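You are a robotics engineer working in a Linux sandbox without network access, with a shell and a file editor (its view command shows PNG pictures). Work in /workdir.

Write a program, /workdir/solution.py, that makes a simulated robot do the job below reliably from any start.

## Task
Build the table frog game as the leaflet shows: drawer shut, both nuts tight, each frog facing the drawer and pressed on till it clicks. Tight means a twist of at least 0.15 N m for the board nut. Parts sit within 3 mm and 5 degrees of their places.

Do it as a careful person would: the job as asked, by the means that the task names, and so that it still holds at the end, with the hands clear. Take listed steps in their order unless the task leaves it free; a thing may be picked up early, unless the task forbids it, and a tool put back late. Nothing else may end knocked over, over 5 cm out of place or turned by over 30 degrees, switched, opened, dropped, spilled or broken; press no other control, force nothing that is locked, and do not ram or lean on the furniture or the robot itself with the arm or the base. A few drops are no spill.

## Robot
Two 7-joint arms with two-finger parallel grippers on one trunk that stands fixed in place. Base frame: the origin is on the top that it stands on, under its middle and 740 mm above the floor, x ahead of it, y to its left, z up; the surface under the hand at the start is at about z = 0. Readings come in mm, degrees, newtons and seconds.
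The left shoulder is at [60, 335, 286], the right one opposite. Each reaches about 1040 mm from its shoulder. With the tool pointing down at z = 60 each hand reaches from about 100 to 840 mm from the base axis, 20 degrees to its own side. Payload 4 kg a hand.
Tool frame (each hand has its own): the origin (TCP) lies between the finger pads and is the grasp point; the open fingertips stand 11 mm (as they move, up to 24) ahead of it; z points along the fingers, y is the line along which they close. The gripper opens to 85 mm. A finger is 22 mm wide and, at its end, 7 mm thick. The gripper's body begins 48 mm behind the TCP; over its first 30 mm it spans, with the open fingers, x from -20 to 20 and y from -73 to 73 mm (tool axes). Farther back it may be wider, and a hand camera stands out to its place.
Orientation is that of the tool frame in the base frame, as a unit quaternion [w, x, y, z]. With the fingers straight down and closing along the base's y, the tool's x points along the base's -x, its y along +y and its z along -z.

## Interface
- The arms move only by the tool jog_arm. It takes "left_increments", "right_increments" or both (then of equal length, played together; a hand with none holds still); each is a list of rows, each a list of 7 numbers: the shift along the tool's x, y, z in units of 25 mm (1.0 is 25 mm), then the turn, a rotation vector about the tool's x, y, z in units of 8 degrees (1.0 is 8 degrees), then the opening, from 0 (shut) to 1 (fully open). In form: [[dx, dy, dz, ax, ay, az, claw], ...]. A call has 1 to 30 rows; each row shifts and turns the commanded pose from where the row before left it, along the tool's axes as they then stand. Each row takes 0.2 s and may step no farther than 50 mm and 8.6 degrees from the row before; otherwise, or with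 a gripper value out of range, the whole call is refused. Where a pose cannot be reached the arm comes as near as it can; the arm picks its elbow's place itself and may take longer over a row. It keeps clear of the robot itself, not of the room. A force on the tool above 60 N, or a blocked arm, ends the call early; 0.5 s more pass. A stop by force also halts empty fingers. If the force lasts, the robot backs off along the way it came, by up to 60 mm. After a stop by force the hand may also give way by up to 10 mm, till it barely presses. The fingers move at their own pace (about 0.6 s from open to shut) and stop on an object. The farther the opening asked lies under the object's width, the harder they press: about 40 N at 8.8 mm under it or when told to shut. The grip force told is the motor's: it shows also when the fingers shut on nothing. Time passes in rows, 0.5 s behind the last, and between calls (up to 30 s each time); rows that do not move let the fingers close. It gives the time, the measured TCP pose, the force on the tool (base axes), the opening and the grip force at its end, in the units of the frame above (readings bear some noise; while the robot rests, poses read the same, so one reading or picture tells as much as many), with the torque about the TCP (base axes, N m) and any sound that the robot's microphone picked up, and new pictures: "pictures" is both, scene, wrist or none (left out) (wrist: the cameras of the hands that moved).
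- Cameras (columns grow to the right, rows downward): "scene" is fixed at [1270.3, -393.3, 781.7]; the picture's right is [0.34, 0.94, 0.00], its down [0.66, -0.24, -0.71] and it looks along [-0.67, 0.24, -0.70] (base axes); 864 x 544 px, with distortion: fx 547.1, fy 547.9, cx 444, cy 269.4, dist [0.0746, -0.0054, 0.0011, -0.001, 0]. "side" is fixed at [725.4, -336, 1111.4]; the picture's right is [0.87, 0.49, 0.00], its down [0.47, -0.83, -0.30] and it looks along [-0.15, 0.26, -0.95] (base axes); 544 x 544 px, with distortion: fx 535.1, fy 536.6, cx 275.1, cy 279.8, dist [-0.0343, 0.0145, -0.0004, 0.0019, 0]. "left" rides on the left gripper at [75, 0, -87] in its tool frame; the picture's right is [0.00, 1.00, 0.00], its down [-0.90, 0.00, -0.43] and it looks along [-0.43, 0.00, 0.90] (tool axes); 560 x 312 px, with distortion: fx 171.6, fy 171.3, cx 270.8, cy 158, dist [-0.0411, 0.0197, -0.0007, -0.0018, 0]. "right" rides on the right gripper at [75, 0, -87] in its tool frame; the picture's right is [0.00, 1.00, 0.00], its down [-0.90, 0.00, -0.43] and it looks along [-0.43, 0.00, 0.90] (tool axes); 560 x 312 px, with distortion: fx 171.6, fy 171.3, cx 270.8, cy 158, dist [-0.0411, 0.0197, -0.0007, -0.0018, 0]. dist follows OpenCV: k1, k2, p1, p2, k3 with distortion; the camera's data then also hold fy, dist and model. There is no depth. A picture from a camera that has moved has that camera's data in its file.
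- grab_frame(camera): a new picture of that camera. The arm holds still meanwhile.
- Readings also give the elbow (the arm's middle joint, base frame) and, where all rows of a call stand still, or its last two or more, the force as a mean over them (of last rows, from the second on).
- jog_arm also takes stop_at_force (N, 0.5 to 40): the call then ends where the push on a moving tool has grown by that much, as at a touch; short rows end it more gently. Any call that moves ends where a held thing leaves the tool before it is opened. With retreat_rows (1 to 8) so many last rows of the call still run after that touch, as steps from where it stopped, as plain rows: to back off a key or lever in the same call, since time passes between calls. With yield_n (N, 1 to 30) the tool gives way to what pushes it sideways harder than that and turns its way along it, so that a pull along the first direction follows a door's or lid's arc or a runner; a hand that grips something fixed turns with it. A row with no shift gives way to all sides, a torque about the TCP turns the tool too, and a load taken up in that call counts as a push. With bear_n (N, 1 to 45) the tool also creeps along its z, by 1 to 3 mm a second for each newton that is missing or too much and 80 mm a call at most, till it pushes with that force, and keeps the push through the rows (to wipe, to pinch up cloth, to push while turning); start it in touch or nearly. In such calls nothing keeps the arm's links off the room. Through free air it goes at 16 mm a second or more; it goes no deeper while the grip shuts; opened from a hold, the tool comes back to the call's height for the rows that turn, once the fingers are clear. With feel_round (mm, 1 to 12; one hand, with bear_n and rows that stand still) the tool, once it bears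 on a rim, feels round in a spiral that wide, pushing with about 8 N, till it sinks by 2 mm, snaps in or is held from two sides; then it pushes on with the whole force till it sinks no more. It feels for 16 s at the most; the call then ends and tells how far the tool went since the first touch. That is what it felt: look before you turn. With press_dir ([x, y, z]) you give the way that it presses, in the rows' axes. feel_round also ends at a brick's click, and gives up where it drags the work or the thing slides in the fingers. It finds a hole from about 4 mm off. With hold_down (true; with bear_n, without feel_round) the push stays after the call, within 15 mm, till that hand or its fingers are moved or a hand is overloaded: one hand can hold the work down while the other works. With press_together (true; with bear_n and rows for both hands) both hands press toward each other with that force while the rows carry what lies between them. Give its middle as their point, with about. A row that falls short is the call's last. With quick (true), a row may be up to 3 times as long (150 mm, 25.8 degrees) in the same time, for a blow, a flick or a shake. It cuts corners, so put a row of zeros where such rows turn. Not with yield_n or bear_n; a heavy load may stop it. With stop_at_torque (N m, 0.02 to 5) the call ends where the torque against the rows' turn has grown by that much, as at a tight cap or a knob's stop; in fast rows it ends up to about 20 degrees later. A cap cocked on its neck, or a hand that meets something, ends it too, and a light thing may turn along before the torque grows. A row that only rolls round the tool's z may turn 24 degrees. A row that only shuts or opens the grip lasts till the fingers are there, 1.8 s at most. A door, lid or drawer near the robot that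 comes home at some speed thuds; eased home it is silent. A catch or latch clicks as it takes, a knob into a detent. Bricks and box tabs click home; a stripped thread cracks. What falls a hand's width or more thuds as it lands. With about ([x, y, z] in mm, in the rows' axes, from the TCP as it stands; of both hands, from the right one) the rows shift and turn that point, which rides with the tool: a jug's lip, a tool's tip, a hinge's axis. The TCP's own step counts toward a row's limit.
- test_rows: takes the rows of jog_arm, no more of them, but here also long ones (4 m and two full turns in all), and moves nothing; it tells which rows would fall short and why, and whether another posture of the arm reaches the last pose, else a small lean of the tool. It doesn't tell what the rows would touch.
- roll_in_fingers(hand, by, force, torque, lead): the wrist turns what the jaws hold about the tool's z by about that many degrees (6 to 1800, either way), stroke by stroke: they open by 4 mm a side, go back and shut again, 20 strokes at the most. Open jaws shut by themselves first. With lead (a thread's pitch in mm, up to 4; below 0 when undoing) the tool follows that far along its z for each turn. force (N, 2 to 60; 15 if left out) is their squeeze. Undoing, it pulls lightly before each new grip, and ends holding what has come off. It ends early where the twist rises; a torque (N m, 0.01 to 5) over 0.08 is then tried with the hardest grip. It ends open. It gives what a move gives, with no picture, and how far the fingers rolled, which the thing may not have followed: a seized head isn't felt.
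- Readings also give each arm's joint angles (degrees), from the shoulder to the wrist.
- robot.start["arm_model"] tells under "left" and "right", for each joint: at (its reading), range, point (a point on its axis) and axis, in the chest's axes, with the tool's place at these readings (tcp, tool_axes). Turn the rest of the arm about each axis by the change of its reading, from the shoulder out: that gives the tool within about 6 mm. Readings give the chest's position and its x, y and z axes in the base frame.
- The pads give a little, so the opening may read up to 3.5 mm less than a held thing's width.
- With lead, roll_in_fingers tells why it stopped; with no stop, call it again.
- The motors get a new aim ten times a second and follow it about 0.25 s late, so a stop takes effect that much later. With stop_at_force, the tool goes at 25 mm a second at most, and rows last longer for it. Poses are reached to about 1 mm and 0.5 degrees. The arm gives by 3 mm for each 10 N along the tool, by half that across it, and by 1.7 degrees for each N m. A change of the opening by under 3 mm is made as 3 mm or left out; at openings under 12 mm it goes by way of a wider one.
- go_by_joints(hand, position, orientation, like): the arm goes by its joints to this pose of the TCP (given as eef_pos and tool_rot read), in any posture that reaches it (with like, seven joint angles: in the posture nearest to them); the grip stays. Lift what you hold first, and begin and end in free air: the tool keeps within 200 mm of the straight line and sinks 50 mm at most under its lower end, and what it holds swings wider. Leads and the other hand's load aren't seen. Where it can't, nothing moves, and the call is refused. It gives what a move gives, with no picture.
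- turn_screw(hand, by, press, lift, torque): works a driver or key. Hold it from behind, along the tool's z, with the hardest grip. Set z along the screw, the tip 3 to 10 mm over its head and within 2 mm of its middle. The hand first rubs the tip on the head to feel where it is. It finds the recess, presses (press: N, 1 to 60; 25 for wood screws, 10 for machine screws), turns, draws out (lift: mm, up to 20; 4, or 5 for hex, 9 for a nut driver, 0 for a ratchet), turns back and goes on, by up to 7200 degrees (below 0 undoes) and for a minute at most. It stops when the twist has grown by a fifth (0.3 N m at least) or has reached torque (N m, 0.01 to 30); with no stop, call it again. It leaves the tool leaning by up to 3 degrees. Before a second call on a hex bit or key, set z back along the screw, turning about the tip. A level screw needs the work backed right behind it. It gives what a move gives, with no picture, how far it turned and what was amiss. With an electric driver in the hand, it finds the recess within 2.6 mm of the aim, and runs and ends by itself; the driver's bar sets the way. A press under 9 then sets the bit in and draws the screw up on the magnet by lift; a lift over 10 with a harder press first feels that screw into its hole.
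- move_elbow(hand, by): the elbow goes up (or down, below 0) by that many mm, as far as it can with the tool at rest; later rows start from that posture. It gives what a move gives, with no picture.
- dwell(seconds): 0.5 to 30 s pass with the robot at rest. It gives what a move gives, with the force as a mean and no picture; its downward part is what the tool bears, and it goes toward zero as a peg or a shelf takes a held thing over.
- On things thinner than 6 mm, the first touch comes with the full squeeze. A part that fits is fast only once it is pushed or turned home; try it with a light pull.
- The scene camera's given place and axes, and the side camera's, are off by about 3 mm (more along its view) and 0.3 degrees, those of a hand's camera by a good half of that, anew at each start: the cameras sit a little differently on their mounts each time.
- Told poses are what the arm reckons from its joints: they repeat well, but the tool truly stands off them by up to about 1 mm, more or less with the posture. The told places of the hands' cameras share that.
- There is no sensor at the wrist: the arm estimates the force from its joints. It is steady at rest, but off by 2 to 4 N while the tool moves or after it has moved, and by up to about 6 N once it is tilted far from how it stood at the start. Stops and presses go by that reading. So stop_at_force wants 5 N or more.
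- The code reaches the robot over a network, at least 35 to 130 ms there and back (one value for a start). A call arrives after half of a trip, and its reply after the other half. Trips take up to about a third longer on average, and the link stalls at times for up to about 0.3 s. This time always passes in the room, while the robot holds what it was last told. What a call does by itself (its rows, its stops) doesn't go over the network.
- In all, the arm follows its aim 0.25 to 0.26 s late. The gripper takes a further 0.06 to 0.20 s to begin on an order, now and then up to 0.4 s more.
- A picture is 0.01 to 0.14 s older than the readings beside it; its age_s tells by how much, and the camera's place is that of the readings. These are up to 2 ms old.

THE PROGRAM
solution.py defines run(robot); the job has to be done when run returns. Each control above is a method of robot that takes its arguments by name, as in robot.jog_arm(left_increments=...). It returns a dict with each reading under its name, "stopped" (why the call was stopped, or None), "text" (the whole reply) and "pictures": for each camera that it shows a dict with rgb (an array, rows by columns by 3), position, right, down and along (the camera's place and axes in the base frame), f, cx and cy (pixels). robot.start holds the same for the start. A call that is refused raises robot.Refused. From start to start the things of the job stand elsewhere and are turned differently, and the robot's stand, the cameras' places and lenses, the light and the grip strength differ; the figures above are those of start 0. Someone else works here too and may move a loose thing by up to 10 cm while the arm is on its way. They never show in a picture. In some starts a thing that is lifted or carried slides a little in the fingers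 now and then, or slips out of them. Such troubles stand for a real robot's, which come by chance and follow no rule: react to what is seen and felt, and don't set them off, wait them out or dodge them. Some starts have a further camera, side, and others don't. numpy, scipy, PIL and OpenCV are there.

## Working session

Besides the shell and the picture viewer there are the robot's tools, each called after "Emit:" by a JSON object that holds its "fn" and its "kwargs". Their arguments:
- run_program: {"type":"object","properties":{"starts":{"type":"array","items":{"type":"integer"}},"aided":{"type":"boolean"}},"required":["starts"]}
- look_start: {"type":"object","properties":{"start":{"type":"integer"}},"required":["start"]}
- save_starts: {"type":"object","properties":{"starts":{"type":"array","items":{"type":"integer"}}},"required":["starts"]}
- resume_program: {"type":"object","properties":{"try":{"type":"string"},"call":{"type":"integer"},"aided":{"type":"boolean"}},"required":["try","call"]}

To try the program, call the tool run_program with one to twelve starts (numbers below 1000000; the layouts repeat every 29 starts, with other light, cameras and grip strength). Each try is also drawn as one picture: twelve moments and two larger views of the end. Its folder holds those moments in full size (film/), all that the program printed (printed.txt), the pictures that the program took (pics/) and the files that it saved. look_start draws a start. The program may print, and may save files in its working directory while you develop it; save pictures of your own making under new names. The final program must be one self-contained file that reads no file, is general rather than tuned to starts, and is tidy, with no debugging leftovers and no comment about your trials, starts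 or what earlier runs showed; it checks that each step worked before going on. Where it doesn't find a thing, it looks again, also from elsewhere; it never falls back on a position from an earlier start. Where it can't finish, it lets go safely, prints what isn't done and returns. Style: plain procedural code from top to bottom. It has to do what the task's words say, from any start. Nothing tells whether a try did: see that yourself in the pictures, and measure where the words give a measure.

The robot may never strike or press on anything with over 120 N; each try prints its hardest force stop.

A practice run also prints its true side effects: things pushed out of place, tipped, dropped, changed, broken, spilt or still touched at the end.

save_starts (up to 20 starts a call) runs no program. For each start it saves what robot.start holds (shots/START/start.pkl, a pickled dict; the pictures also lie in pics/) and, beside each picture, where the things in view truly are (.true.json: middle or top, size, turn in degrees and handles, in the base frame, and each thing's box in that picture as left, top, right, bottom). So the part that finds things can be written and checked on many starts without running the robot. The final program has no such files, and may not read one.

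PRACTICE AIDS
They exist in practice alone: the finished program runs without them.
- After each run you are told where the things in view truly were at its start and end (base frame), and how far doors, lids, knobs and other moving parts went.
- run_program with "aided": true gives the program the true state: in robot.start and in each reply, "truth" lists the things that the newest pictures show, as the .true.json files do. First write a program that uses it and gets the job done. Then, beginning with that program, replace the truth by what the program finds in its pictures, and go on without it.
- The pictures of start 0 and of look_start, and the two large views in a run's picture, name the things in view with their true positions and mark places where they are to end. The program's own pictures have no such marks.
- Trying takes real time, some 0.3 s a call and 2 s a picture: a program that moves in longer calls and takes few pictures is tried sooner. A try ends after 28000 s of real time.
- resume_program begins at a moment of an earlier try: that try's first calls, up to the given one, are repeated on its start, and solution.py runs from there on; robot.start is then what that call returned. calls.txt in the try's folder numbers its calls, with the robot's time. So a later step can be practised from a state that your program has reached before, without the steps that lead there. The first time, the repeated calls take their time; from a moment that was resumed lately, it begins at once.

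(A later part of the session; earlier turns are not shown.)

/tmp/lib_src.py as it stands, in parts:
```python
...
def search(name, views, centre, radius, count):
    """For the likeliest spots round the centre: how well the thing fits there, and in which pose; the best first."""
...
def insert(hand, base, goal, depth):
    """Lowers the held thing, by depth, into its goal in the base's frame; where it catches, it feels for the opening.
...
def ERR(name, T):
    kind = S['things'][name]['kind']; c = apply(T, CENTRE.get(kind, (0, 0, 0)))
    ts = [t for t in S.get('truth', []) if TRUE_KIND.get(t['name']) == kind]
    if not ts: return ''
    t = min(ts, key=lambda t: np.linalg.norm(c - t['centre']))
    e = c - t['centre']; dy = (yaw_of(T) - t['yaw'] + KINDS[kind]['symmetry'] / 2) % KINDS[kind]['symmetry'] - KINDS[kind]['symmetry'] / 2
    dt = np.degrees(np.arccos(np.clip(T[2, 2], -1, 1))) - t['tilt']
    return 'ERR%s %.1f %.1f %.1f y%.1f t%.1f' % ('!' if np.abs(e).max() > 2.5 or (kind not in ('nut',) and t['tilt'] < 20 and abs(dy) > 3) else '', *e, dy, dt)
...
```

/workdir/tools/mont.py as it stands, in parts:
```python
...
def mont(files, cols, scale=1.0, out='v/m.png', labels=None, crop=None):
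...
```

Emit:
{"fn": "run_program", "kwargs": {"starts": [56,57,58,59,60,61,62,63,64,65,66,67]}}

```text
start 56: the program ran to its end; ended at 1584 s after 545 calls; force stops 0; side effects: none; picture: runs/031_start56/film.png
truly, at the start (base frame, mm): frog game cabinet middle [509.0, 19.0, 40.0], turned -2.0 degrees; lane drawer middle [818.0, -245.0, 19.0], turned 138.0 degrees; lane divider middle [740.0, -82.0, 26.0], turned 11.0 degrees; lane divider middle [731.0, -33.0, 26.0], turned 11.0 degrees; painted backboard middle [721.0, 16.0, 74.0], turned 11.0 degrees; hole board middle [276.0, 54.0, 19.0], turned -11.0 degrees; mill wheel middle [436.0, -136.0, 13.0], turned 15.0 degrees; board nut middle [131.0, -252.0, 7.0], turned -98.0 degrees; board nut middle [420.0, -213.0, 7.0], turned -53.0 degrees; big brass frog middle [144.0, -123.0, 28.0], turned 7.0 degrees; small brass frog middle [226.0, -90.0, 14.0], turned -50.0 degrees; small brass frog middle [533.0, -122.0, 14.0], turned -169.0 degrees; leaflet middle [554.0, 262.0, 133.0], turned 2.0 degrees; board holder middle [731.0, -33.0, 11.0], turned 11.0 degrees
truly, at the end (base frame, mm): frog game cabinet middle [525.0, -275.0, 40.0], turned 91.0 degrees; lane drawer middle [551.0, -275.0, 30.0], turned 91.0 degrees; lane divider middle [534.0, -300.0, 32.0], turned -179.0 degrees; lane divider middle [533.0, -248.0, 32.0], turned -179.0 degrees; painted backboard middle [462.0, -276.0, 126.0], turned 91.0 degrees; hole board middle [538.0, -275.0, 81.0], turned 91.0 degrees; mill wheel middle [565.0, -274.0, 91.0], turned 91.0 degrees; board nut middle [568.0, -362.0, 76.0], turned -20.0 degrees; board nut middle [566.0, -186.0, 76.0], turned 19.0 degrees; big brass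 frog middle [507.0, -275.0, 98.0], turned 91.0 degrees; small brass frog middle [508.0, -335.0, 92.0], turned 90.0 degrees; small brass frog middle [506.0, -215.0, 92.0], turned 89.0 degrees
the backboard lies otherwise than it seemed
The game is built.

start 57: the program ran to its end; ended at 1579 s after 583 calls; force stops 0; side effects: none; picture: runs/031_start57/film.png
truly, at the start (base frame, mm): frog game cabinet middle [466.0, 27.0, 40.0], turned 4.0 degrees; lane drawer middle [869.0, -220.0, 19.0], turned 49.0 degrees; lane divider middle [678.0, -49.0, 26.0], turned -15.0 degrees; lane divider middle [691.0, 0.0, 26.0], turned -15.0 degrees; painted backboard middle [704.0, 48.0, 74.0], turned -15.0 degrees; hole board middle [282.0, 46.0, 19.0], turned -86.0 degrees; mill wheel middle [148.0, -93.0, 13.0], turned -57.0 degrees; board nut middle [394.0, -140.0, 7.0], turned -25.0 degrees; board nut middle [140.0, 53.0, 7.0], turned 85.0 degrees; big brass frog middle [89.0, -209.0, 19.0], turned -134.0 degrees; small brass frog middle [190.0, -171.0, 14.0], turned -148.0 degrees; small brass frog middle [481.0, -112.0, 14.0], turned 161.0 degrees; leaflet middle [405.0, 322.0, 133.0], turned -4.0 degrees; board holder middle [691.0, 0.0, 11.0], turned -15.0 degrees
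truly, at the end (base frame, mm): frog game cabinet middle [399.0, -277.0, 40.0], turned 89.0 degrees; lane drawer middle [425.0, -278.0, 30.0], turned 89.0 degrees; lane divider middle [408.0, -304.0, 32.0], turned 179.0 degrees; lane divider middle [408.0, -252.0, 32.0], turned 179.0 degrees; painted backboard middle [336.0, -276.0, 126.0], turned 89.0 degrees; hole board middle [412.0, -277.0, 81.0], turned 89.0 degrees; mill wheel middle [440.0, -277.0, 91.0], turned -91.0 degrees; board nut middle [440.0, -366.0, 76.0], turned 52.0 degrees; board nut middle [442.0, -190.0, 76.0], turned 158.0 degrees; big brass frog middle [382.0, -277.0, 98.0], turned 87.0 degrees; small brass frog middle [380.0, -337.0, 92.0], turned 89.0 degrees; small brass frog middle [382.0, -217.0, 92.0], turned 91.0 degrees; leaflet middle [405.0, 322.0, 133.0], turned -4.0 degrees
the big frog has moved
the big frog lies otherwise than it seemed
the backboard lies otherwise than it seemed
The game is built.

start 58: the program ran to its end; ended at 2303 s after 795 calls; force stops 0; side effects: none; picture: runs/031_start58/film.png
truly, at the start (base frame, mm): frog game cabinet middle [471.0, 63.0, 40.0], turned 19.0 degrees; lane drawer middle [917.0, -156.0, 19.0], turned -53.0 degrees; lane divider middle [668.0, 13.0, 26.0], turned -22.0 degrees; lane divider middle [687.0, 59.0, 26.0], turned -22.0 degrees; painted backboard middle [706.0, 105.0, 74.0], turned -22.0 degrees; hole board middle [212.0, 103.0, 19.0], turned -12.0 degrees; mill wheel middle [561.0, -141.0, 13.0], turned -63.0 degrees; board nut middle [308.0, -33.0, 7.0], turned 28.0 degrees; board nut middle [346.0, -221.0, 7.0], turned 62.0 degrees; big brass frog middle [409.0, -207.0, 19.0], turned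 114.0 degrees; small brass frog middle [408.0, -121.0, 14.0], turned -92.0 degrees; small brass frog middle [175.0, -116.0, 14.0], turned -78.0 degrees; leaflet middle [434.0, 321.0, 133.0], turned 4.0 degrees
truly, at the end (base frame, mm): frog game cabinet middle [476.0, 98.0, 40.0], turned -16.0 degrees; lane drawer middle [469.0, 72.0, 30.0], turned -16.0 degrees; lane divider middle [449.0, 96.0, 32.0], turned 74.0 degrees; lane divider middle [499.0, 82.0, 32.0], turned 74.0 degrees; painted backboard middle [493.0, 158.0, 126.0], turned -16.0 degrees; hole board middle [473.0, 86.0, 81.0], turned -16.0 degrees; mill wheel middle [465.0, 59.0, 91.0], turned 164.0 degrees; board nut middle [380.0, 81.0, 76.0], turned -8.0 degrees; board nut middle [549.0, 34.0, 76.0], turned 21.0 degrees; big brass frog middle [481.0, 115.0, 98.0], turned -16.0 degrees; small brass frog middle [424.0, 132.0, 92.0], turned -16.0 degrees; small brass frog middle [539.0, 99.0, 92.0], turned -21.0 degrees; leaflet middle [434.0, 321.0, 133.0], turned 4.0 degrees
the small frog 1 slipped out of the fingers
the drawer slipped out of the fingers
the small frog 2 isn't where it was
the backboard lies otherwise than it seemed
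The game is built.

start 59: the program ran to its end; ended at 1539 s after 556 calls; force stops 0; side effects: none; picture: runs/031_start59/film.png
truly, at the start (base frame, mm): frog game cabinet middle [476.0, -13.0, 40.0], turned 80.0 degrees; lane drawer middle [938.0, 24.0, 19.0], turned -176.0 degrees; lane divider middle [646.0, 28.0, 26.0], turned -29.0 degrees; lane divider middle [670.0, 72.0, 26.0], turned -29.0 degrees; painted backboard middle [694.0, 116.0, 74.0], turned -29.0 degrees; hole board middle [252.0, 54.0, 19.0], turned 98.0 degrees; mill wheel middle [90.0, 216.0, 13.0], turned 30.0 degrees; board nut middle [123.0, -100.0, 7.0], turned 36.0 degrees; board nut middle [389.0, 127.0, 7.0], turned -90.0 degrees; big brass frog middle [379.0, -232.0, 19.0], turned 100.0 degrees; small brass frog middle [320.0, -122.0, 14.0], turned 43.0 degrees; small brass frog middle [152.0, -259.0, 14.0], turned 25.0 degrees; leaflet middle [507.0, 318.0, 133.0], turned 3.0 degrees
truly, at the end (base frame, mm): frog game cabinet middle [452.0, -26.0, 40.0], turned 45.0 degrees; lane drawer middle [471.0, -43.0, 30.0], turned 45.0 degrees; lane divider middle [441.0, -50.0, 32.0], turned 135.0 degrees; lane divider middle [477.0, -12.0, 32.0], turned 135.0 degrees; painted backboard middle [406.0, 18.0, 126.0], turned 45.0 degrees; hole board middle [461.0, -34.0, 81.0], turned 45.0 degrees; mill wheel middle [480.0, -54.0, 91.0], turned 45.0 degrees; board nut middle [420.0, -118.0, 76.0], turned 67.0 degrees; board nut middle [543.0, 7.0, 76.0], turned -49.0 degrees; big brass frog middle [439.0, -13.0, 98.0], turned 45.0 degrees; small brass frog middle [481.0, 30.0, 92.0], turned 46.0 degrees; small brass frog middle [396.0, -55.0, 92.0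], turned 45.0 degrees; leaflet middle [507.0, 318.0, 133.0], turned 3.0 degrees
the backboard lies otherwise than it seemed
The game is built.

start 60: the program ran to its end; ended at 5223 s after 1718 calls; force stops 1, the hardest at 91 N; side effects: none; picture: runs/031_start60/film.png
truly, at the start (base frame, mm): frog game cabinet middle [474.0, 35.0, 40.0], turned 180.0 degrees; lane drawer middle [907.0, -101.0, 19.0], turned 166.0 degrees; lane divider middle [666.0, -101.0, 26.0], turned -11.0 degrees; lane divider middle [675.0, -52.0, 26.0], turned -11.0 degrees; painted backboard middle [684.0, -3.0, 74.0], turned -11.0 degrees; hole board middle [209.0, 20.0, 19.0], turned 89.0 degrees; mill wheel middle [545.0, -284.0, 13.0], turned -64.0 degrees; board nut middle [66.0, 70.0, 7.0], turned 96.0 degrees; board nut middle [66.0, -167.0, 7.0], turned 21.0 degrees; big brass frog middle [266.0, -274.0, 19.0], turned 151.0 degrees; small brass frog middle [399.0, -84.0, 14.0], turned -161.0 degrees; small brass frog middle [-11.0, -110.0, 14.0], turned -155.0 degrees; leaflet middle [518.0, 271.0, 133.0], turned 10.0 degrees; board holder middle [675.0, -52.0, 11.0], turned -11.0 degrees
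truly, at the end (base frame, mm): frog game cabinet middle [400.0, -4.0, 40.0], turned 0.0 degrees; lane drawer middle [400.0, -30.0, 30.0], turned 0.0 degrees; lane divider middle [374.0, -13.0, 32.0], turned 90.0 degrees; lane divider middle [426.0, -13.0, 32.0], turned 90.0 degrees; painted backboard middle [400.0, 59.0, 126.0], turned 0.0 degrees; hole board middle [400.0, -16.0, 81.0], turned -1.0 degrees; mill wheel middle [400.0, -44.0, 91.0], turned 179.0 degrees; board nut middle [488.0, -46.0, 76.0], turned 68.0 degrees; board nut middle [312.0, -45.0, 76.0], turned -129.0 degrees; big brass frog middle [400.0, 15.0, 98.0], turned -1.0 degrees; small brass frog middle [340.0, 16.0, 92.0], turned 0.0 degrees; small brass frog middle [460.0, 15.0, 92.0], turned 1.0 degrees
the big frog slipped out of the fingers
the drawer slipped out of the fingers
the nut 1 isn't where it was
no hand gets at the nut 1
the nut 1 isn't where it was
the nut 1 had to be drawn into the open
the nut 1 had to be drawn into the open
the nut 1 slipped out of the fingers
the small frog 1 slipped out of the fingers
the small frog 1 slipped out of the fingers
the small frog 1 slipped out of the fingers
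the small frog 1 had to be drawn into the open
the small frog 1 had to be drawn into the open
the small frog 1 had to be drawn into the open
the small frog 1 had to be drawn into the open
the small frog 1 had to be drawn into the open
the small frog 2 slipped out of the fingers
the small frog 2 lies otherwise than it seemed
the small frog 2 has moved
the small frog 2 has moved
the small frog 2 lies otherwise than it seemed
the big frog slipped out of the fingers
the big frog had to be drawn into the open
the big frog had to be drawn into the open
the big frog had to be drawn into the open
the big frog had to be drawn into the open
the big frog had to be drawn into the open
the big frog had to be drawn into the open
the big frog had to be drawn into the open
the big frog has moved
the big frog has moved
the backboard lies otherwise than it seemed
The game is built.

start 61: the program ran to its end; ended at 2114 s after 759 calls; force stops 0; side effects: none; picture: runs/031_start61/film.png
truly, at the start (base frame, mm): frog game cabinet middle [569.0, -198.0, 40.0], turned 93.0 degrees; lane drawer middle [964.0, -139.0, 19.0], turned -83.0 degrees; lane divider middle [725.0, -108.0, 26.0], turned 0.0 degrees; lane divider middle [725.0, -58.0, 26.0], turned 0.0 degrees; painted backboard middle [725.0, -8.0, 74.0], turned 0.0 degrees; hole board middle [347.0, -9.0, 19.0], turned -69.0 degrees; mill wheel middle [393.0, -311.0, 13.0], turned 121.0 degrees; board nut middle [436.0, -231.0, 7.0], turned -13.0 degrees; board nut middle [326.0, -182.0, 7.0], turned -10.0 degrees; big brass frog middle [186.0, 118.0, 19.0], turned 41.0 degrees; small brass frog middle [421.0, -173.0, 14.0], turned -104.0 degrees; small brass frog middle [205.0, -1.0, 14.0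], turned -1.0 degrees; leaflet middle [422.0, 289.0, 133.0], turned 5.0 degrees
truly, at the end (base frame, mm): frog game cabinet middle [179.0, -44.0, 40.0], turned -15.0 degrees; lane drawer middle [172.0, -70.0, 30.0], turned -15.0 degrees; lane divider middle [151.0, -48.0, 32.0], turned 75.0 degrees; painted backboard middle [195.0, 17.0, 126.0], turned -15.0 degrees; hole board middle [176.0, -56.0, 81.0], turned -15.0 degrees; mill wheel middle [169.0, -82.0, 91.0], turned -15.0 degrees; board nut middle [83.0, -61.0, 77.0], turned -50.0 degrees; board nut middle [252.0, -107.0, 77.0], turned 12.0 degrees; big brass frog middle [184.0, -26.0, 98.0], turned -15.0 degrees; small brass frog middle [242.0, -41.0, 92.0], turned -16.0 degrees; small brass frog middle [126.0, -10.0, 92.0], turned -14.0 degrees; leaflet middle [422.0, 289.0, 133.0], turned 5.0 degrees
the board has moved
the divider 1 slipped out of the fingers
the small frog 2 slipped out of the fingers
the small frog 2 had to be drawn into the open
stopped in row 2 (left hand): the force on the tool changed by as much as was asked; the commanded pose now lies on the row's line, as far along as the tool got
the small frog 2 slipped out of the fingers
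the small frog 2 isn't where it was
the backboard lies otherwise than it seemed
The game is built.

start 62: the program ran to its end; ended at 1655 s after 630 calls; force stops 0; side effects: none; picture: runs/031_start62/film.png
truly, at the start (base frame, mm): frog game cabinet middle [453.0, 19.0, 40.0], turned 5.0 degrees; lane drawer middle [904.0, -51.0, 19.0], turned -11.0 degrees; lane divider middle [700.0, -75.0, 26.0], turned 7.0 degrees; lane divider middle [694.0, -26.0, 26.0], turned 7.0 degrees; painted backboard middle [688.0, 24.0, 74.0], turned 7.0 degrees; hole board middle [228.0, 50.0, 19.0], turned 92.0 degrees; mill wheel middle [486.0, -122.0, 13.0], turned -118.0 degrees; board nut middle [192.0, 242.0, 7.0], turned 158.0 degrees; board nut middle [114.0, 53.0, 7.0], turned 120.0 degrees; big brass frog middle [139.0, -245.0, 19.0], turned -128.0 degrees; small brass frog middle [433.0, 155.0, 14.0], turned 35.0 degrees; small brass frog middle [234.0, -193.0, 14.0], turned 177.0 degrees; leaflet middle [523.0, 312.0, 133.0], turned 7.0 degrees; board holder middle [694.0, -26.0, 11.0], turned 7.0 degrees
truly, at the end (base frame, mm): frog game cabinet middle [454.0, 19.0, 40.0], turned 5.0 degrees; lane drawer middle [456.0, -7.0, 30.0], turned 5.0 degrees; lane divider middle [428.0, 8.0, 32.0], turned 95.0 degrees; lane divider middle [480.0, 12.0, 32.0], turned 95.0 degrees; painted backboard middle [448.0, 81.0, 126.0], turned 5.0 degrees; hole board middle [455.0, 7.0, 81.0], turned 5.0 degrees; mill wheel middle [458.0, -21.0, 91.0], turned -175.0 degrees; board nut middle [545.0, -15.0, 76.0], turned 151.0 degrees; board nut middle [370.0, -31.0, 76.0], turned 100.0 degrees; big brass frog middle [452.0, 37.0, 98.0],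 turned 6.0 degrees; small brass frog middle [512.0, 43.0, 92.0], turned 4.0 degrees; small brass frog middle [393.0, 33.0, 92.0], turned 5.0 degrees; leaflet middle [523.0, 312.0, 133.0], turned 7.0 degrees
the drawer slipped out of the fingers
the big frog has moved
the backboard lies otherwise than it seemed
The game is built.

start 63: the program ran to its end; ended at 1742 s after 599 calls; force stops 0; side effects: none; picture: runs/031_start63/film.png
truly, at the start (base frame, mm): frog game cabinet middle [525.0, 16.0, 40.0], turned 3.0 degrees; lane drawer middle [914.0, 116.0, 19.0], turned 23.0 degrees; lane divider middle [713.0, -233.0, 26.0], turned 33.0 degrees; lane divider middle [686.0, -191.0, 26.0], turned 33.0 degrees; painted backboard middle [659.0, -148.0, 74.0], turned 33.0 degrees; hole board middle [275.0, 16.0, 19.0], turned -109.0 degrees; mill wheel middle [288.0, -264.0, 13.0], turned -84.0 degrees; board nut middle [95.0, -25.0, 7.0], turned -153.0 degrees; board nut middle [313.0, -186.0, 7.0], turned 128.0 degrees; big brass frog middle [379.0, -279.0, 19.0], turned -44.0 degrees; small brass frog middle [420.0, -118.0, 14.0], turned -130.0 degrees; small brass frog middle [464.0, -226.0, 14.0], turned 78.0 degrees; leaflet middle [534.0, 287.0, 133.0], turned 4.0 degrees; board holder middle [686.0, -191.0, 11.0], turned 33.0 degrees
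truly, at the end (base frame, mm): frog game cabinet middle [474.0, 50.0, 40.0], turned 92.0 degrees; lane drawer middle [500.0, 51.0, 30.0], turned 92.0 degrees; lane divider middle [484.0, 25.0, 32.0], turned -178.0 degrees; lane divider middle [482.0, 76.0, 32.0], turned -178.0 degrees; painted backboard middle [411.0, 48.0, 126.0], turned 92.0 degrees; hole board middle [486.0, 51.0, 81.0], turned 92.0 degrees; mill wheel middle [514.0, 52.0, 91.0], turned -88.0 degrees; board nut middle [513.0, 139.0, 76.0], turned -86.0 degrees; board nut middle [519.0, -37.0, 76.0], turned -157.0 degrees; big brass frog middle [456.0, 50.0, 98.0], turned 92.0 degrees; small brass frog middle [453.0, 110.0, 92.0], turned 92.0 degrees; small brass frog middle [457.0, -10.0, 92.0], turned 90.0 degrees
the small frog 2 has moved
the small frog 2 has moved
the backboard lies otherwise than it seemed
The game is built.

start 64: the program ran to its end; ended at 2359 s after 826 calls; force stops 0; side effects: none; picture: runs/031_start64/film.png
truly, at the start (base frame, mm): frog game cabinet middle [453.0, -27.0, 40.0], turned 83.0 degrees; lane drawer middle [13.0, -180.0, 19.0], turned -90.0 degrees; lane divider middle [197.0, 31.0, 26.0], turned -166.0 degrees; lane divider middle [209.0, -18.0, 26.0], turned -166.0 degrees; painted backboard middle [221.0, -67.0, 74.0], turned -166.0 degrees; hole board middle [667.0, -97.0, 19.0], turned 22.0 degrees; mill wheel middle [347.0, 136.0, 13.0], turned 83.0 degrees; board nut middle [649.0, 129.0, 7.0], turned -53.0 degrees; board nut middle [583.0, 167.0, 7.0], turned -61.0 degrees; big brass frog middle [570.0, 243.0, 19.0], turned 12.0 degrees; small brass frog middle [817.0, 37.0, 14.0], turned 122.0 degrees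; small brass frog middle [691.0, 184.0, 14.0], turned -64.0 degrees; leaflet middle [502.0, -326.0, 133.0], turned 177.0 degrees; board holder middle [209.0, -18.0, 11.0], turned -166.0 degrees
truly, at the end (base frame, mm): frog game cabinet middle [428.0, -97.0, 40.0], turned 164.0 degrees; lane drawer middle [436.0, -71.0, 30.0], turned 164.0 degrees; lane divider middle [456.0, -94.0, 32.0], turned -106.0 degrees; lane divider middle [406.0, -80.0, 32.0], turned -106.0 degrees; painted backboard middle [412.0, -158.0, 126.0], turned 164.0 degrees; hole board middle [432.0, -85.0, 81.0], turned 165.0 degrees; mill wheel middle [440.0, -59.0, 91.0], turned 165.0 degrees; board nut middle [524.0, -80.0, 76.0], turned 97.0 degrees; board nut middle [355.0, -33.0, 76.0], turned 175.0 degrees; big brass frog middle [424.0, -115.0, 98.0], turned 166.0 degrees; small brass frog middle [482.0, -131.0, 92.0], turned 165.0 degrees; small brass frog middle [366.0, -99.0, 92.0], turned 165.0 degrees; leaflet middle [502.0, -326.0, 133.0], turned 177.0 degrees
no hand gets at the nut 2
no hand gets at the nut 2
no hand gets at the nut 2
the nut 2 had to be drawn into the open
the nut 2 had to be drawn into the open
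the big frog slipped out of the fingers
the big frog slipped out of the fingers
the big frog isn't where it was
the backboard lies otherwise than it seemed
The game is built.

start 65: the program ran to its end; ended at 1620 s after 620 calls; force stops 0; side effects: none; picture: runs/031_start65/film.png
truly, at the start (base frame, mm): frog game cabinet middle [432.0, 16.0, 40.0], turned 180.0 degrees; lane drawer middle [885.0, -67.0, 19.0], turned -69.0 degrees; lane divider middle [621.0, -45.0, 26.0], turned -8.0 degrees; lane divider middle [628.0, 5.0, 26.0], turned -8.0 degrees; painted backboard middle [635.0, 54.0, 74.0], turned -8.0 degrees; hole board middle [181.0, -36.0, 19.0], turned 12.0 degrees; mill wheel middle [498.0, -151.0, 13.0], turned -43.0 degrees; board nut middle [166.0, -206.0, 7.0], turned 167.0 degrees; board nut middle [164.0, 121.0, 7.0], turned 55.0 degrees; big brass frog middle [282.0, -286.0, 19.0], turned 85.0 degrees; small brass frog middle [386.0, -116.0, 14.0], turned 9.0 degrees; small brass frog middle [247.0, -160.0, 14.0], turned 106.0 degrees; leaflet middle [435.0, 231.0, 133.0], turned -3.0 degrees; board holder middle [628.0, 5.0, 11.0], turned -8.0 degrees
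truly, at the end (base frame, mm): frog game cabinet middle [401.0, -53.0, 40.0], turned 14.0 degrees; lane drawer middle [408.0, -78.0, 30.0], turned 15.0 degrees; lane divider middle [378.0, -68.0, 32.0], turned 105.0 degrees; lane divider middle [429.0, -54.0, 32.0], turned 105.0 degrees; painted backboard middle [385.0, 8.0, 126.0], turned 14.0 degrees; hole board middle [405.0, -65.0, 81.0], turned 14.0 degrees; mill wheel middle [411.0, -92.0, 91.0], turned -166.0 degrees; board nut middle [326.0, -116.0, 76.0], turned 153.0 degrees; board nut middle [496.0, -72.0, 76.0], turned 56.0 degrees; big brass frog middle [397.0, -35.0, 98.0], turned 15.0 degrees; small brass frog middle [339.0, -49.0, 92.0], turned 16.0 degrees; small brass frog middle [455.0, -20.0, 92.0], turned 15.0 degrees; leaflet middle [435.0, 231.0, 133.0], turned -3.0 degrees
the backboard lies otherwise than it seemed
The game is built.

start 66: the program ran to its end; ended at 1892 s after 665 calls; force stops 0; side effects: none; picture: runs/031_start66/film.png
truly, at the start (base frame, mm): frog game cabinet middle [508.0, 67.0, 40.0], turned -7.0 degrees; lane drawer middle [866.0, -4.0, 19.0], turned 147.0 degrees; lane divider middle [620.0, -202.0, 26.0], turned 5.0 degrees; lane divider middle [616.0, -152.0, 26.0], turned 5.0 degrees; painted backboard middle [612.0, -102.0, 74.0], turned 5.0 degrees; hole board middle [295.0, 42.0, 19.0], turned 0.0 degrees; mill wheel middle [467.0, -159.0, 13.0], turned -170.0 degrees; board nut middle [148.0, 7.0, 7.0], turned -123.0 degrees; board nut middle [113.0, 121.0, 7.0], turned -168.0 degrees; big brass frog middle [300.0, -122.0, 19.0], turned -140.0 degrees; small brass frog middle [179.0, -109.0, 14.0], turned 16.0 degrees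; small brass frog middle [480.0, -58.0, 14.0], turned 69.0 degrees; board holder middle [616.0, -152.0, 11.0], turned 5.0 degrees; leaflet middle [430.0, 296.0, 133.0], turned -3.0 degrees
truly, at the end (base frame, mm): frog game cabinet middle [498.0, 78.0, 40.0], turned 92.0 degrees; lane drawer middle [526.0, 79.0, 30.0], turned 91.0 degrees; lane divider middle [509.0, 53.0, 32.0], turned -179.0 degrees; lane divider middle [508.0, 105.0, 32.0], turned -179.0 degrees; painted backboard middle [435.0, 77.0, 126.0], turned 92.0 degrees; hole board middle [510.0, 79.0, 81.0], turned 92.0 degrees; mill wheel middle [538.0, 79.0, 91.0], turned -88.0 degrees; board nut middle [538.0, 167.0, 76.0], turned -33.0 degrees; board nut middle [543.0, -9.0, 76.0], turned 55.0 degrees; big brass frog middle [479.0, 78.0, 98.0], turned 91.0 degrees; small brass frog middle [477.0, 138.0, 92.0], turned 94.0 degrees; small brass frog middle [480.0, 18.0, 92.0], turned 92.0 degrees; leaflet middle [430.0, 296.0, 133.0], turned -3.0 degrees
the drawer slipped out of the fingers
the small frog 1 slipped out of the fingers
the big frog has moved
the backboard lies otherwise than it seemed
The game is built.

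start 67: the program ran to its end; ended at 1643 s after 608 calls; force stops 0; side effects: none; picture: runs/031_start67/film.png
truly, at the start (base frame, mm): frog game cabinet middle [189.0, -89.0, 40.0], turned 96.0 degrees; lane drawer middle [339.0, -512.0, 19.0], turned 145.0 degrees; lane divider middle [209.0, -297.0, 26.0], turned -81.0 degrees; lane divider middle [259.0, -289.0, 26.0], turned -81.0 degrees; painted backboard middle [308.0, -281.0, 74.0], turned -81.0 degrees; hole board middle [366.0, 170.0, 19.0], turned 99.0 degrees; mill wheel middle [243.0, 129.0, 13.0], turned -50.0 degrees; board nut middle [132.0, 384.0, 7.0], turned -11.0 degrees; board nut middle [332.0, 348.0, 7.0], turned -40.0 degrees; big brass frog middle [153.0, 138.0, 19.0], turned -111.0 degrees; small brass frog middle [131.0, 243.0, 14.0], turned 13.0 degrees; small brass frog middle [417.0, -108.0, 14.0], turned -75.0 degrees; leaflet middle [601.0, -92.0, 133.0], turned -100.0 degrees; board holder middle [259.0, -289.0, 11.0], turned -81.0 degrees
truly, at the end (base frame, mm): frog game cabinet middle [279.0, -49.0, 40.0], turned -60.0 degrees; lane drawer middle [257.0, -63.0, 30.0], turned -60.0 degrees; lane divider middle [259.0, -32.0, 32.0], turned 30.0 degrees; lane divider middle [285.0, -77.0, 32.0], turned 30.0 degrees; painted backboard middle [334.0, -18.0, 126.0], turned -60.0 degrees; hole board middle [268.0, -56.0, 81.0], turned -60.0 degrees; mill wheel middle [245.0, -70.0, 91.0], turned 121.0 degrees; board nut middle [199.0, 6.0, 76.0], turned -81.0 degrees; board nut middle [286.0, -147.0, 76.0], turned -115.0 degrees; big brass frog middle [295.0, -41.0, 98.0], turned -59.0 degrees; small brass frog middle [265.0, 11.0, 92.0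], turned -59.0 degrees; small brass frog middle [325.0, -92.0, 92.0], turned -62.0 degrees
the fingers didn't get hold of the drawer
the small frog 1 has moved
the small frog 1 has moved
the small frog 1 has moved
the small frog 1 has moved
the small frog 2 has moved
the backboard lies otherwise than it seemed
The game is built.
```

```bash
cd /workdir; ls runs/031_start58 runs/031_start58/film; ls runs/031_start58/pics | head -5; ls runs/031_start58/pics | wc -l; df -h /workdir | tail -1; tail -5 runs/031_start58/calls.txt | cut -c1-250; grep -n -i "force on\|91\b" runs/031_start60/calls.txt | grep -v "as much as was asked" | cut -c1-250 | tail -8; cat tools/verify.py
```

```text
runs/031_start58:
calls.txt
film
film.png
pics
printed.txt
solution.py

runs/031_start58/film:
00_0s.png
01_40s.png
02_117s.png
03_195s.png
04_333s.png
05_481s.png
06_735s.png
07_1136s.png
08_1409s.png
09_1647s.png
10_2038s.png
11_2303s.png
000_left.json
000_left.png
000_right.json
000_right.png
000_scene.json
404
/dev/vda        252G   12G   70G  15% /
790 2280.8 s grab_frame
791 2282.4 s go_by_joints
792 2291.6 s go_by_joints
793 2291.7 s grab_frame
794 2302.6 s go_by_joints
1491:1491 4687.0 s grab_frame
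1566:1566 4891.4 s jog_arm
1567:1567 4891.5 s grab_frame
1591:1591 4934.9 s grab_frame
1619:1619 4991.8 s go_by_joints
1620:1620 4991.9 s grab_frame
1673:1673 5091.8 s jog_arm
1691:1691 5112.9 s jog_arm
import sys,pickle,glob,numpy as np
NOM={'lane drawer':[(0,-26,30)],'lane divider':[(-26,-9,32),(26,-9,32)],'painted backboard':[(0,63,126)],'hole board':[(0,-12.5,80.5)],'mill wheel':[(0,-40,91)],'board nut':[(-88,-42,76.5),(88,-42,76.5)],'big brass frog':[(0,18.3,98)],'small brass frog':[(-60,18.8,91.6),(60,18.8,91.6)]}
SYM={'lane divider':(90,180),'mill wheel':(0,180),'board nut':(0,1e-6)}
def report(tag,ts):
    cab=[t for t in ts if t['name']=='frog game cabinet'][0]; a=np.radians(cab['yaw']); R=np.array([[np.cos(a),np.sin(a),0],[-np.sin(a),np.cos(a),0],[0,0,1]])
    out=[]
    for t in ts:
        if t['name'] in NOM:
            p=R@(np.array(t['centre'])-[*cab['centre'][:2],0]); d=min((p-n for n in NOM[t['name']]),key=np.linalg.norm)
            o,s=SYM.get(t['name'],(0,360)); y=(t['yaw']-cab['yaw']-o+s/2)%s-s/2
            out.append('%s %.1f/%+.1f/%.1f/t%.0f%s'%(t['name'].replace('brass ','').replace('lane ','').replace('painted ','').replace('mill ','').replace('hole ','').replace('board nut','nut')[:7],np.hypot(*d[:2]),d[2],y,t.get('tilt',0),'!!' if np.linalg.norm(d)>2.3 or abs(y)>3.2 else ''))
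    print(tag,' '.join(sorted(out)))
if __name__=='__main__':
    for d in sorted(glob.glob('/workdir/runs/%03d_*'%int(sys.argv[1]))):
        report(d.split('start')[1],pickle.load(open(d+'/truth_end.pkl','rb')))
```

View /workdir/runs/031_start58/film.png

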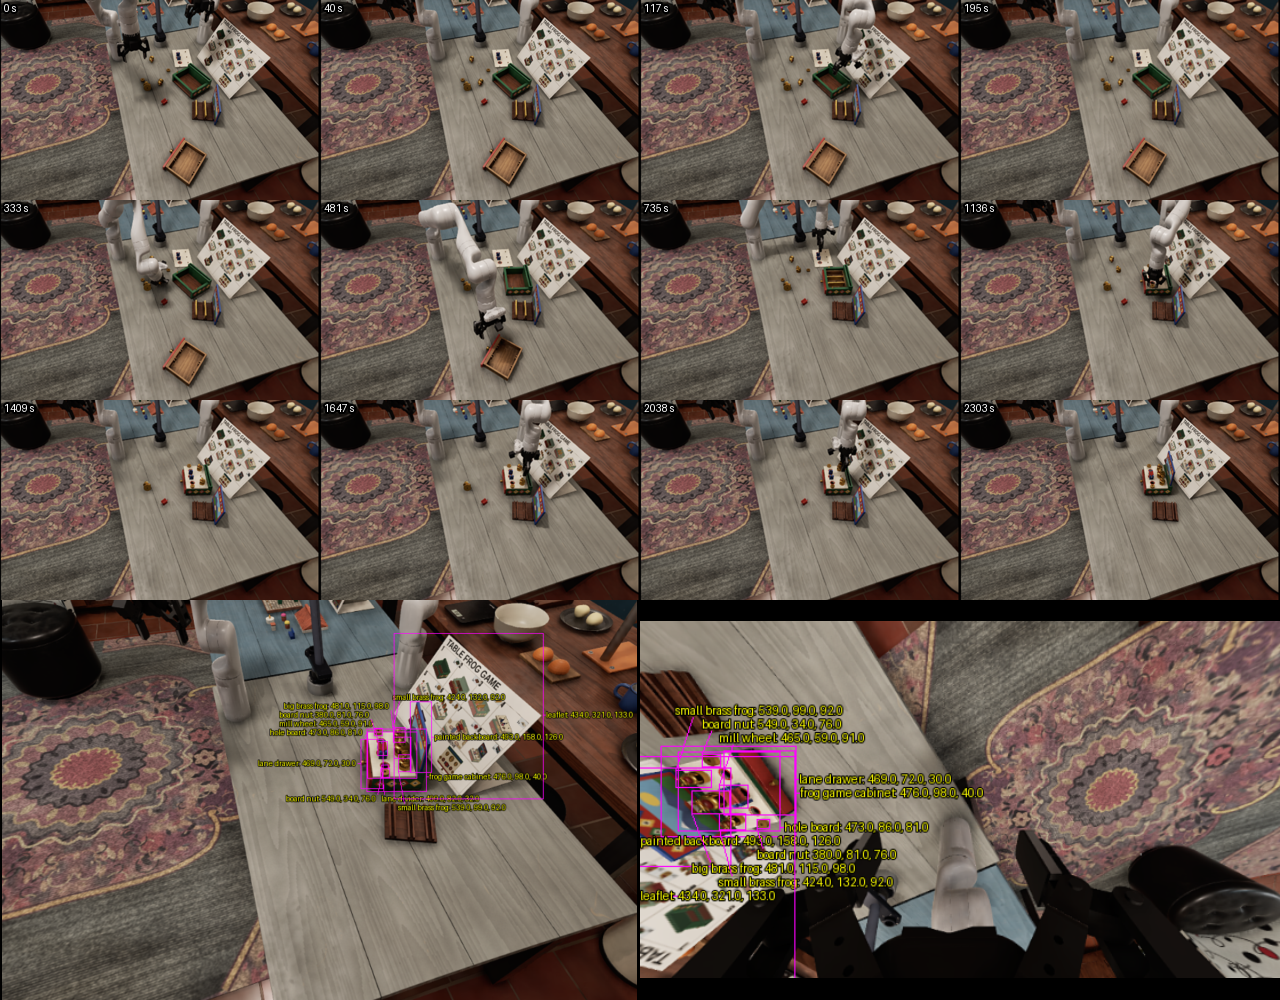

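```bash
cd /workdir && python3 - <<'E'
import glob,re,numpy as np,collections
E=collections.defaultdict(list)
for f in sorted(glob.glob('runs/030_*/log.txt')+glob.glob('runs/029_*/log.txt')):
    onb=set()
    for l in open(f):
        m=re.search(r'  (left|pick|body)? ?(small frog \d|big frog)',l)
        if ' left small frog' in l or ' left big frog' in l: onb.add(re.search(r'(small frog \d|big frog)',l)[1])
        m=re.search(r'locate (small frog \d|big frog) (\S+) .* (\d) ERR!? \S+ \S+ \S+ y(\S+)',l)
        if m and m[1] in onb: E[m[1][:3],int(m[3])].append((float(m[4]),float(m[2])))
for k in sorted(E):
    a=np.array(E[k]); e=np.abs(a[:,0]); print(k,len(a),'mean %.2f'%np.mean(a[e<10,0]),'abs pct50/90/97/max',np.percentile(e,[50,90,97,100]).round(1),'share',np.percentile(a[:,1],[10,50]).round(2))
E
grep -h "body\|  check s\|  check b.*frog" runs/030_start4[4-7]/log.txt | cut -c1-130 | head -40
```

```text
('big', 1) 2 mean 2.10 abs pct50/90/97/max [2.1 2.9 3.  3.1] share [0.56 0.6 ]
('big', 2) 46 mean 0.10 abs pct50/90/97/max [0.5 1.7 2.  2.3] share [0.65 0.7 ]
('big', 4) 21 mean -0.35 abs pct50/90/97/max [0.6 1.1 1.4 1.7] share [0.58 0.66]
('sma', 2) 91 mean -0.22 abs pct50/90/97/max [0.6 1.3 1.8 2.6] share [0.71 0.75]
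('sma', 4) 43 mean -0.20 abs pct50/90/97/max [0.7 1.6 2.2 2.2] share [0.67 0.74]
1075.9 c331   body 0.6 [1.05 0.39 0.05 | 0.00 0.41 0.36] 25.3
1285.9 c432   body 0.3 [-0.07 -0.06 -0.07 | 0.04 0.01 -0.13] 25.3
1431.6 c502   body 1.6 [-0.16 -0.19 -0.44 | 0.30 -0.02 -0.24] 35.5
1603.8 c586   check small frog 1 [-0.13 -0.18 0.01 | -0.31 0.18 3.74]
1603.8 c586   check small frog 2 [0.73 -0.34 0.30 | -0.56 0.07 -1.53]
1603.8 c586   check big frog [0.17 0.35 -0.14 | 0.75 -0.05 -0.69]
1122.6 c360   body 0.4 [0.83 0.04 -0.57 | 0.05 0.17 0.09] 25.3
1272.0 c428   body 0.3 [-0.25 0.37 -0.84 | 0.25 0.17 -0.07] 25.3
1372.1 c475   body -0.3 [-0.20 -0.61 0.19 | 0.49 0.35 -0.24] 35.6
1574.9 c582   check small frog 1 [0.04 -0.07 0.52 | -0.37 -0.40 0.72]
1574.9 c582   check small frog 2 [-0.05 0.11 0.58 | 0.13 0.24 -0.79]
1574.9 c582   check big frog [-0.12 0.67 0.33 | 0.31 0.18 -0.98]
1195.9 c395   body -2.0 [0.73 -0.11 0.48 | 0.11 0.10 -0.08] 25.2
1363.6 c481   body -2.8 [1.25 0.32 -1.55 | -0.25 -0.23 -0.17] 25.2
1512.0 c548   body 0.4 [-0.08 -0.38 -0.73 | 0.01 0.10 0.10] 35.6
1672.1 c633   check small frog 1 [-0.02 -0.54 0.35 | -0.78 -0.34 -0.00]
1672.1 c633   check small frog 2 [-0.22 -0.01 -0.27 | -0.83 0.53 0.07]
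1672.1 c633   check big frog [-0.01 0.77 -0.52 | -0.00 0.05 -0.59]
1337.8 c427   body -0.6 [-0.25 0.19 -0.32 | 0.12 0.17 0.18] 25.3
1479.9 c495   body 0.5 [0.05 -0.77 0.15 | 0.15 0.32 -0.08] 25.3
1634.2 c561   body 0.9 [-0.33 -0.04 -0.61 | -0.19 -0.09 0.17] 35.6
1829.3 c647   check small frog 1 [0.03 -0.30 0.34 | -0.26 -0.16 2.26]
1829.3 c647   check small frog 2 [0.09 -0.06 0.35 | -0.12 -0.16 -1.12]
1829.3 c647   check big frog [0.23 -0.07 0.23 | -0.33 -0.60 -0.50]
```

```bash
cd /workdir && awk '{print $4,$5,$6,$7,$8,$9,$10}' runs/031_start60/calls.txt | sort | uniq -c | sort -rn | head; ls runs/031_start60/pics | sed -n 1,40p | tr '\n' ' '; cat runs/031_start60/pics/$(ls runs/031_start60/pics | grep json | sed -n 30p) | head -c 900
```

```text
    696 go_by_joints      
    539 grab_frame      
    472 jog_arm      
      8 roll_in_fingers      
000_left.json 000_left.png 000_right.json 000_right.png 000_scene.json 000_scene.png 000_side.json 000_side.png 007_left.json 007_left.png 009_left.json 009_left.png 011_left.json 011_left.png 015_right.json 015_right.png 018_right.json 018_right.png 020_right.json 020_right.png 023_scene.json 023_scene.png 024_side.json 024_side.png 027_right.json 027_right.png 030_right.json 030_right.png 033_right.json 033_right.png 036_right.json 036_right.png 041_left.json 041_left.png 044_left.json 044_left.png 047_left.json 047_left.png 050_left.json 050_left.png {"position": [64.3, -220.3, 199.5], "right": [-1.0, 0.005, -0.0034], "down": [0.0039, 0.9635, 0.2674], "along": [0.0046, 0.2673, -0.9635], "f": 171.6, "cx": 270.8, "cy": 158.0, "fy": 171.3, "dist": [-0.0411, 0.0197, -0.0007, -0.0018, 0], "model": "radial", "age_s": 0.096}
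```

View /workdir/runs/031_start60/film.png

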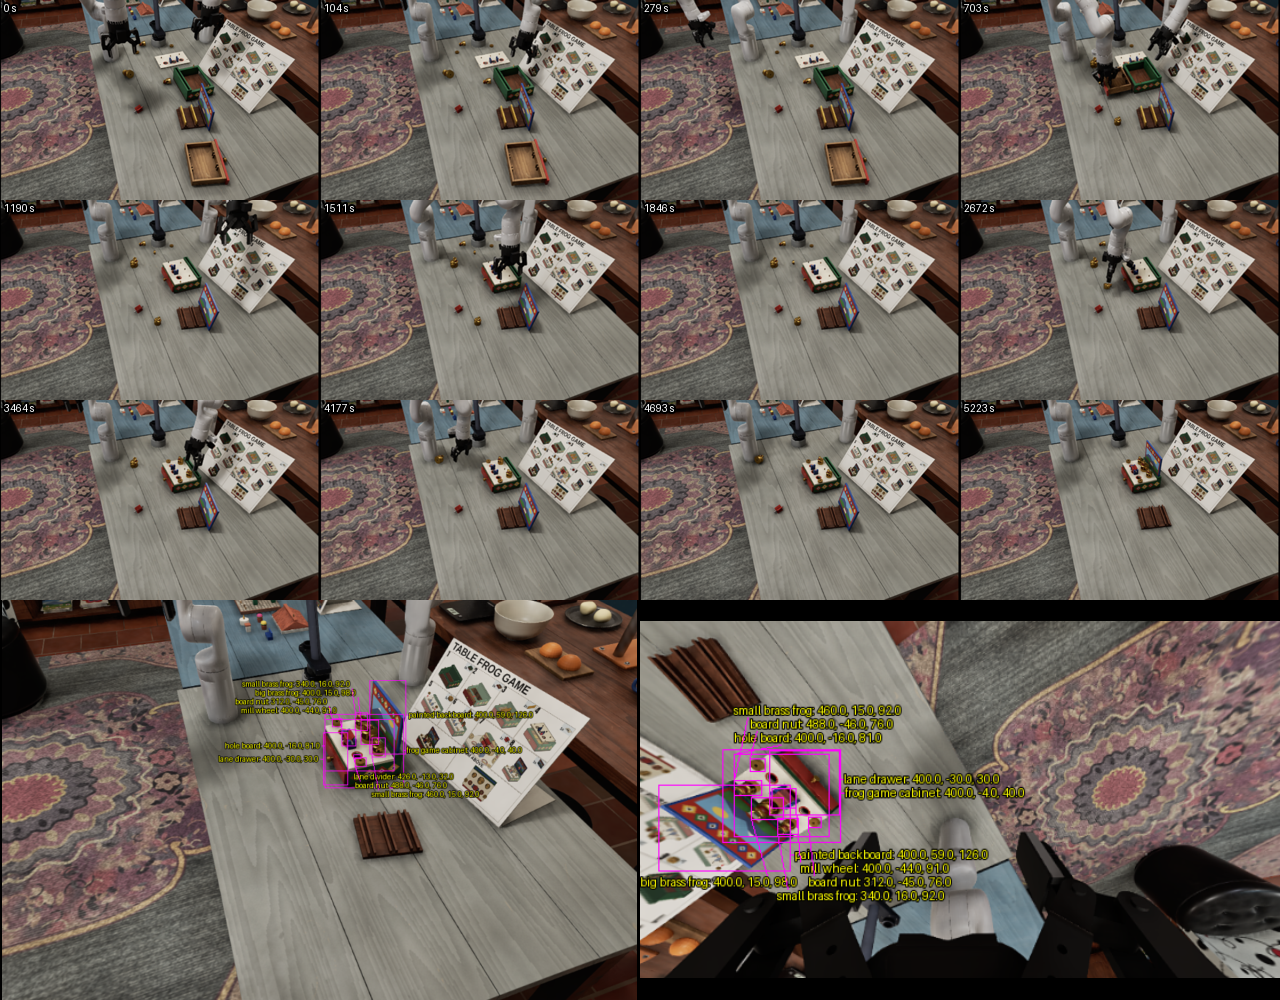

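```bash
cd /workdir && cat > tools/seq.py <<'E'
import sys,glob,json,os
d=glob.glob('/workdir/runs/%03d_start%s'%tuple(map(int,sys.argv[1].split('_'))))[0]
a,b=int(sys.argv[2]),int(sys.argv[3])
import numpy as np
prev=0;out=[]
for l in open(d+'/calls.txt'):
    w=l.split()
    if not w[0].isdigit(): continue
    n,t,k=int(w[0]),float(w[1]),w[3]
    if a<=n<=b:
        if k=='grab_frame':
            f=glob.glob(d+'/pics/%03d_*.json'%n); j=json.load(open(f[0])) if f else None
            if j:
                p,al=np.array(j['position']),np.array(j['along']); q=p-al*(p[2]-15)/al[2]
                out.append('[%d%s %.0f,%.0f]'%(n,os.path.basename(f[0]).split('_')[1][0],*q[:2]))
        else: out.append({'go_by_joints':'g','jog_arm':'J%.0f'%(t-prev),'roll_in_fingers':'ROLL'}[k])
    prev=t
s=' '.join(out)
import re; print(re.sub(r'(g )+','g ',s))
E
python3 tools/seq.py 31_60 330 1000; cat tools/mont.py
```

```text
g J1 g [335r 374,-28] J1 J2 J1 J2 J2 J1 g J3 J1 J2 J2 J2 g J2 g J1 J2 J1 J1 J2 J1 g [367l 517,-11] J4 J1 [371l 517,-11] J1 J1 J1 ROLL J2 J2 g J1 g J3 ROLL J2 J2 g [396r 401,-80] g [417l 319,-35] g [425l 303,-27] g [442r 322,-52] g [444r 290,-43] g [446r 307,-27] g [456r 775,-59] g [463s 527,-163] g [465r 292,-36] g [475r 276,36] g [477r 278,-40] g [479r 310,-72] g [488l 316,16] g [491l 296,21] g [493l 297,21] g [495l 317,15] g [497l 291,2] g [502l 452,130] g [504l 98,175] g [509r 450,-129] g [511r 96,-173] g [513s 517,-154] g [516l 286,9] g [518l 309,32] g [520l 305,12] g [530r 301,-50] g [532r 296,-57] g [534r 298,-52] g [537r 294,-41] g [539r 299,-58] g [551l 776,61] g [553l 452,131] g [555l 96,173] g [565s 517,-154] g [568r 283,-40] g [570r 306,-63] g [572r 305,-46] g [582r 312,-0] g [602r 669,-55] g [620l 776,61] g J3 g J3 J2 J4 J2 g J1 g [676l 450,132] g J3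 g J3 J2 J2 J2 J2 g [689s 517,-154] g J11 g [700l 99,-71] J1 J2 J1 J1 J2 J2 g J1 g J1 J2 J1 J2 J1 J2 g J2 g [728l 204,-103] g [730l 204,-102] g [732l 208,-103] g J1 g J2 g [747l 200,-89] J1 J2 J1 J2 J2 J1 g J3 J1 J1 [762l 204,-89] ROLL J2 ROLL J1 ROLL J2 J2 g J3 g J1 J2 J1 J1 J2 J1 g J2 J2 J1 J2 J1 g J2 J2 J1 J1 J2 J1 g J3 [805r 264,-15] J1 J1 ROLL J1 ROLL J1 ROLL J2 J2 g [817r 302,-43] g [820r 304,-43] J2 g J2 J2 J1 J1 J2 J1 g J2 g [842r 57,55] g J12 g J3 J2 J1 J2 J2 J1 g J2 g [867r 481,-53] g J12 g J3 J2 J1 J1 J2 J1 [881r 472,-54] g J2 g [885r 644,-225] g [899r 586,-117] g J5 g J3 J1 J3 J2 g J1 g J6 g J3 J1 J3 J2 g [936r 401,-199] g J1 g J6 g J3 J1 J3 J2 g J1 g J6 g J3 J1 J3 J2 g J2 g J5 g J3 J1 J3 J2 g g
import sys, cv2, numpy as np
def mont(files, cols, scale=1.0, out='v/m.png', labels=None, crop=None):
    ims=[]
    for i,f in enumerate(files):
        im=cv2.imread(f) if isinstance(f,str) else f
        if crop: im=im[crop[1]:crop[3],crop[0]:crop[2]]
        im=cv2.resize(im,None,fx=scale,fy=scale,interpolation=cv2.INTER_CUBIC if scale>1 else cv2.INTER_AREA)
        im=np.ascontiguousarray(im)
        if labels: cv2.putText(im,str(labels[i]),(4,16),0,0.55,(0,255,255),2)
        ims.append(im)
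    h=max(i.shape[0] for i in ims); w=max(i.shape[1] for i in ims)
    rows=(len(ims)+cols-1)//cols
    M=np.zeros((rows*h,cols*w,3),np.uint8)
    for k,i in enumerate(ims): M[k//cols*h:k//cols*h+i.shape[0],k%cols*w:k%cols*w+i.shape[1]]=i
    cv2.imwrite(out,M)
if __name__=='__main__':
    mont(sys.argv[4:],int(sys.argv[2]),float(sys.argv[3]),sys.argv[1],labels=[f.split('/')[-1][:-4] for f in sys.argv[4:]])
```

```bash
cd /workdir && cat > solution.py <<'E'
def run(robot):
    print([l[:300] for l in robot.start["text"].split("\n") if not l.startswith(("left_", "right_", "chest"))])
E
```

```text
(no output)
```

Emit:
{"fn": "resume_program", "kwargs": {"try": "031_start60", "call": 1130}}

```text
start 60: the program ran to its end; ended at 3085 s after 0 calls; force stops 1, the hardest at 91 N; side effects: none; picture: runs/032_start60/film.png
truly, at the start (base frame, mm): frog game cabinet middle [474.0, 35.0, 40.0], turned 180.0 degrees; lane drawer middle [907.0, -101.0, 19.0], turned 166.0 degrees; lane divider middle [666.0, -101.0, 26.0], turned -11.0 degrees; lane divider middle [675.0, -52.0, 26.0], turned -11.0 degrees; painted backboard middle [684.0, -3.0, 74.0], turned -11.0 degrees; hole board middle [209.0, 20.0, 19.0], turned 89.0 degrees; mill wheel middle [545.0, -284.0, 13.0], turned -64.0 degrees; board nut middle [66.0, 70.0, 7.0], turned 96.0 degrees; board nut middle [66.0, -167.0, 7.0], turned 21.0 degrees; big brass frog middle [266.0, -274.0, 19.0], turned 151.0 degrees; small brass frog middle [399.0, -84.0, 14.0], turned -161.0 degrees; small brass frog middle [-11.0, -110.0, 14.0], turned -155.0 degrees; leaflet middle [518.0, 271.0, 133.0], turned 10.0 degrees; board holder middle [675.0, -52.0, 11.0], turned -11.0 degrees
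truly, at the end (base frame, mm): frog game cabinet middle [400.0, -2.0, 40.0], turned 0.0 degrees; lane drawer middle [401.0, -29.0, 30.0], turned 0.0 degrees; lane divider middle [375.0, -12.0, 32.0], turned 90.0 degrees; lane divider middle [427.0, -13.0, 32.0], turned 90.0 degrees; painted backboard middle [686.0, 7.0, 74.0], turned -11.0 degrees; hole board middle [399.0, -14.0, 81.0], turned 0.0 degrees; mill wheel middle [545.0, -284.0, 13.0], turned -64.0 degrees; board nut middle [67.0, 70.0, 7.0], turned 93.0 degrees; board nut middle [275.0, -22.0, 7.0], turned -175.0 degrees; big brass frog middle [188.0, -216.0, 28.0], turned 166.0 degrees; small brass frog middle [340.0, 17.0, 92.0], turned 10.0 degrees; small brass frog middle [278.0, -210.0, 22.0], turned 92.0 degrees; board holder middle [675.0, -51.0, 11.0], turned -11.0 degrees
['t: 3085.1', "right joints allow a turn about the tool's z of: [200.0, -290.0]", 'stops so far: 1, the hardest at 91 N']
```

```bash
cd /workdir; ls runs/031_start60/film runs/032_start60/film; python3 - <<'E'
import sys,glob; sys.path.insert(0,'tools'); from mont import mont
f=sorted(glob.glob('runs/031_start60/film/*.png')); g=sorted(glob.glob('runs/032_start60/film/*.png'))
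import cv2; print(cv2.imread(f[0]).shape)
fs=f[4:11]+g[-5:]
mont(fs,4,1.25,labels=[x.split('/')[1][:3]+' '+x.split('/')[-1] for x in fs],crop=(260,60,580,360))
E
```

```text
runs/031_start60/film:
00_0s.png
01_104s.png
02_279s.png
03_703s.png
04_1190s.png
05_1511s.png
06_1846s.png
07_2672s.png
08_3464s.png
09_4177s.png
10_4693s.png
11_5223s.png

runs/032_start60/film:
00_0s.png
01_78s.png
02_160s.png
03_295s.png
04_483s.png
05_742s.png
06_1016s.png
07_1343s.png
08_1658s.png
09_2055s.png
10_2533s.png
11_3085s.png
(400, 640, 3)
```

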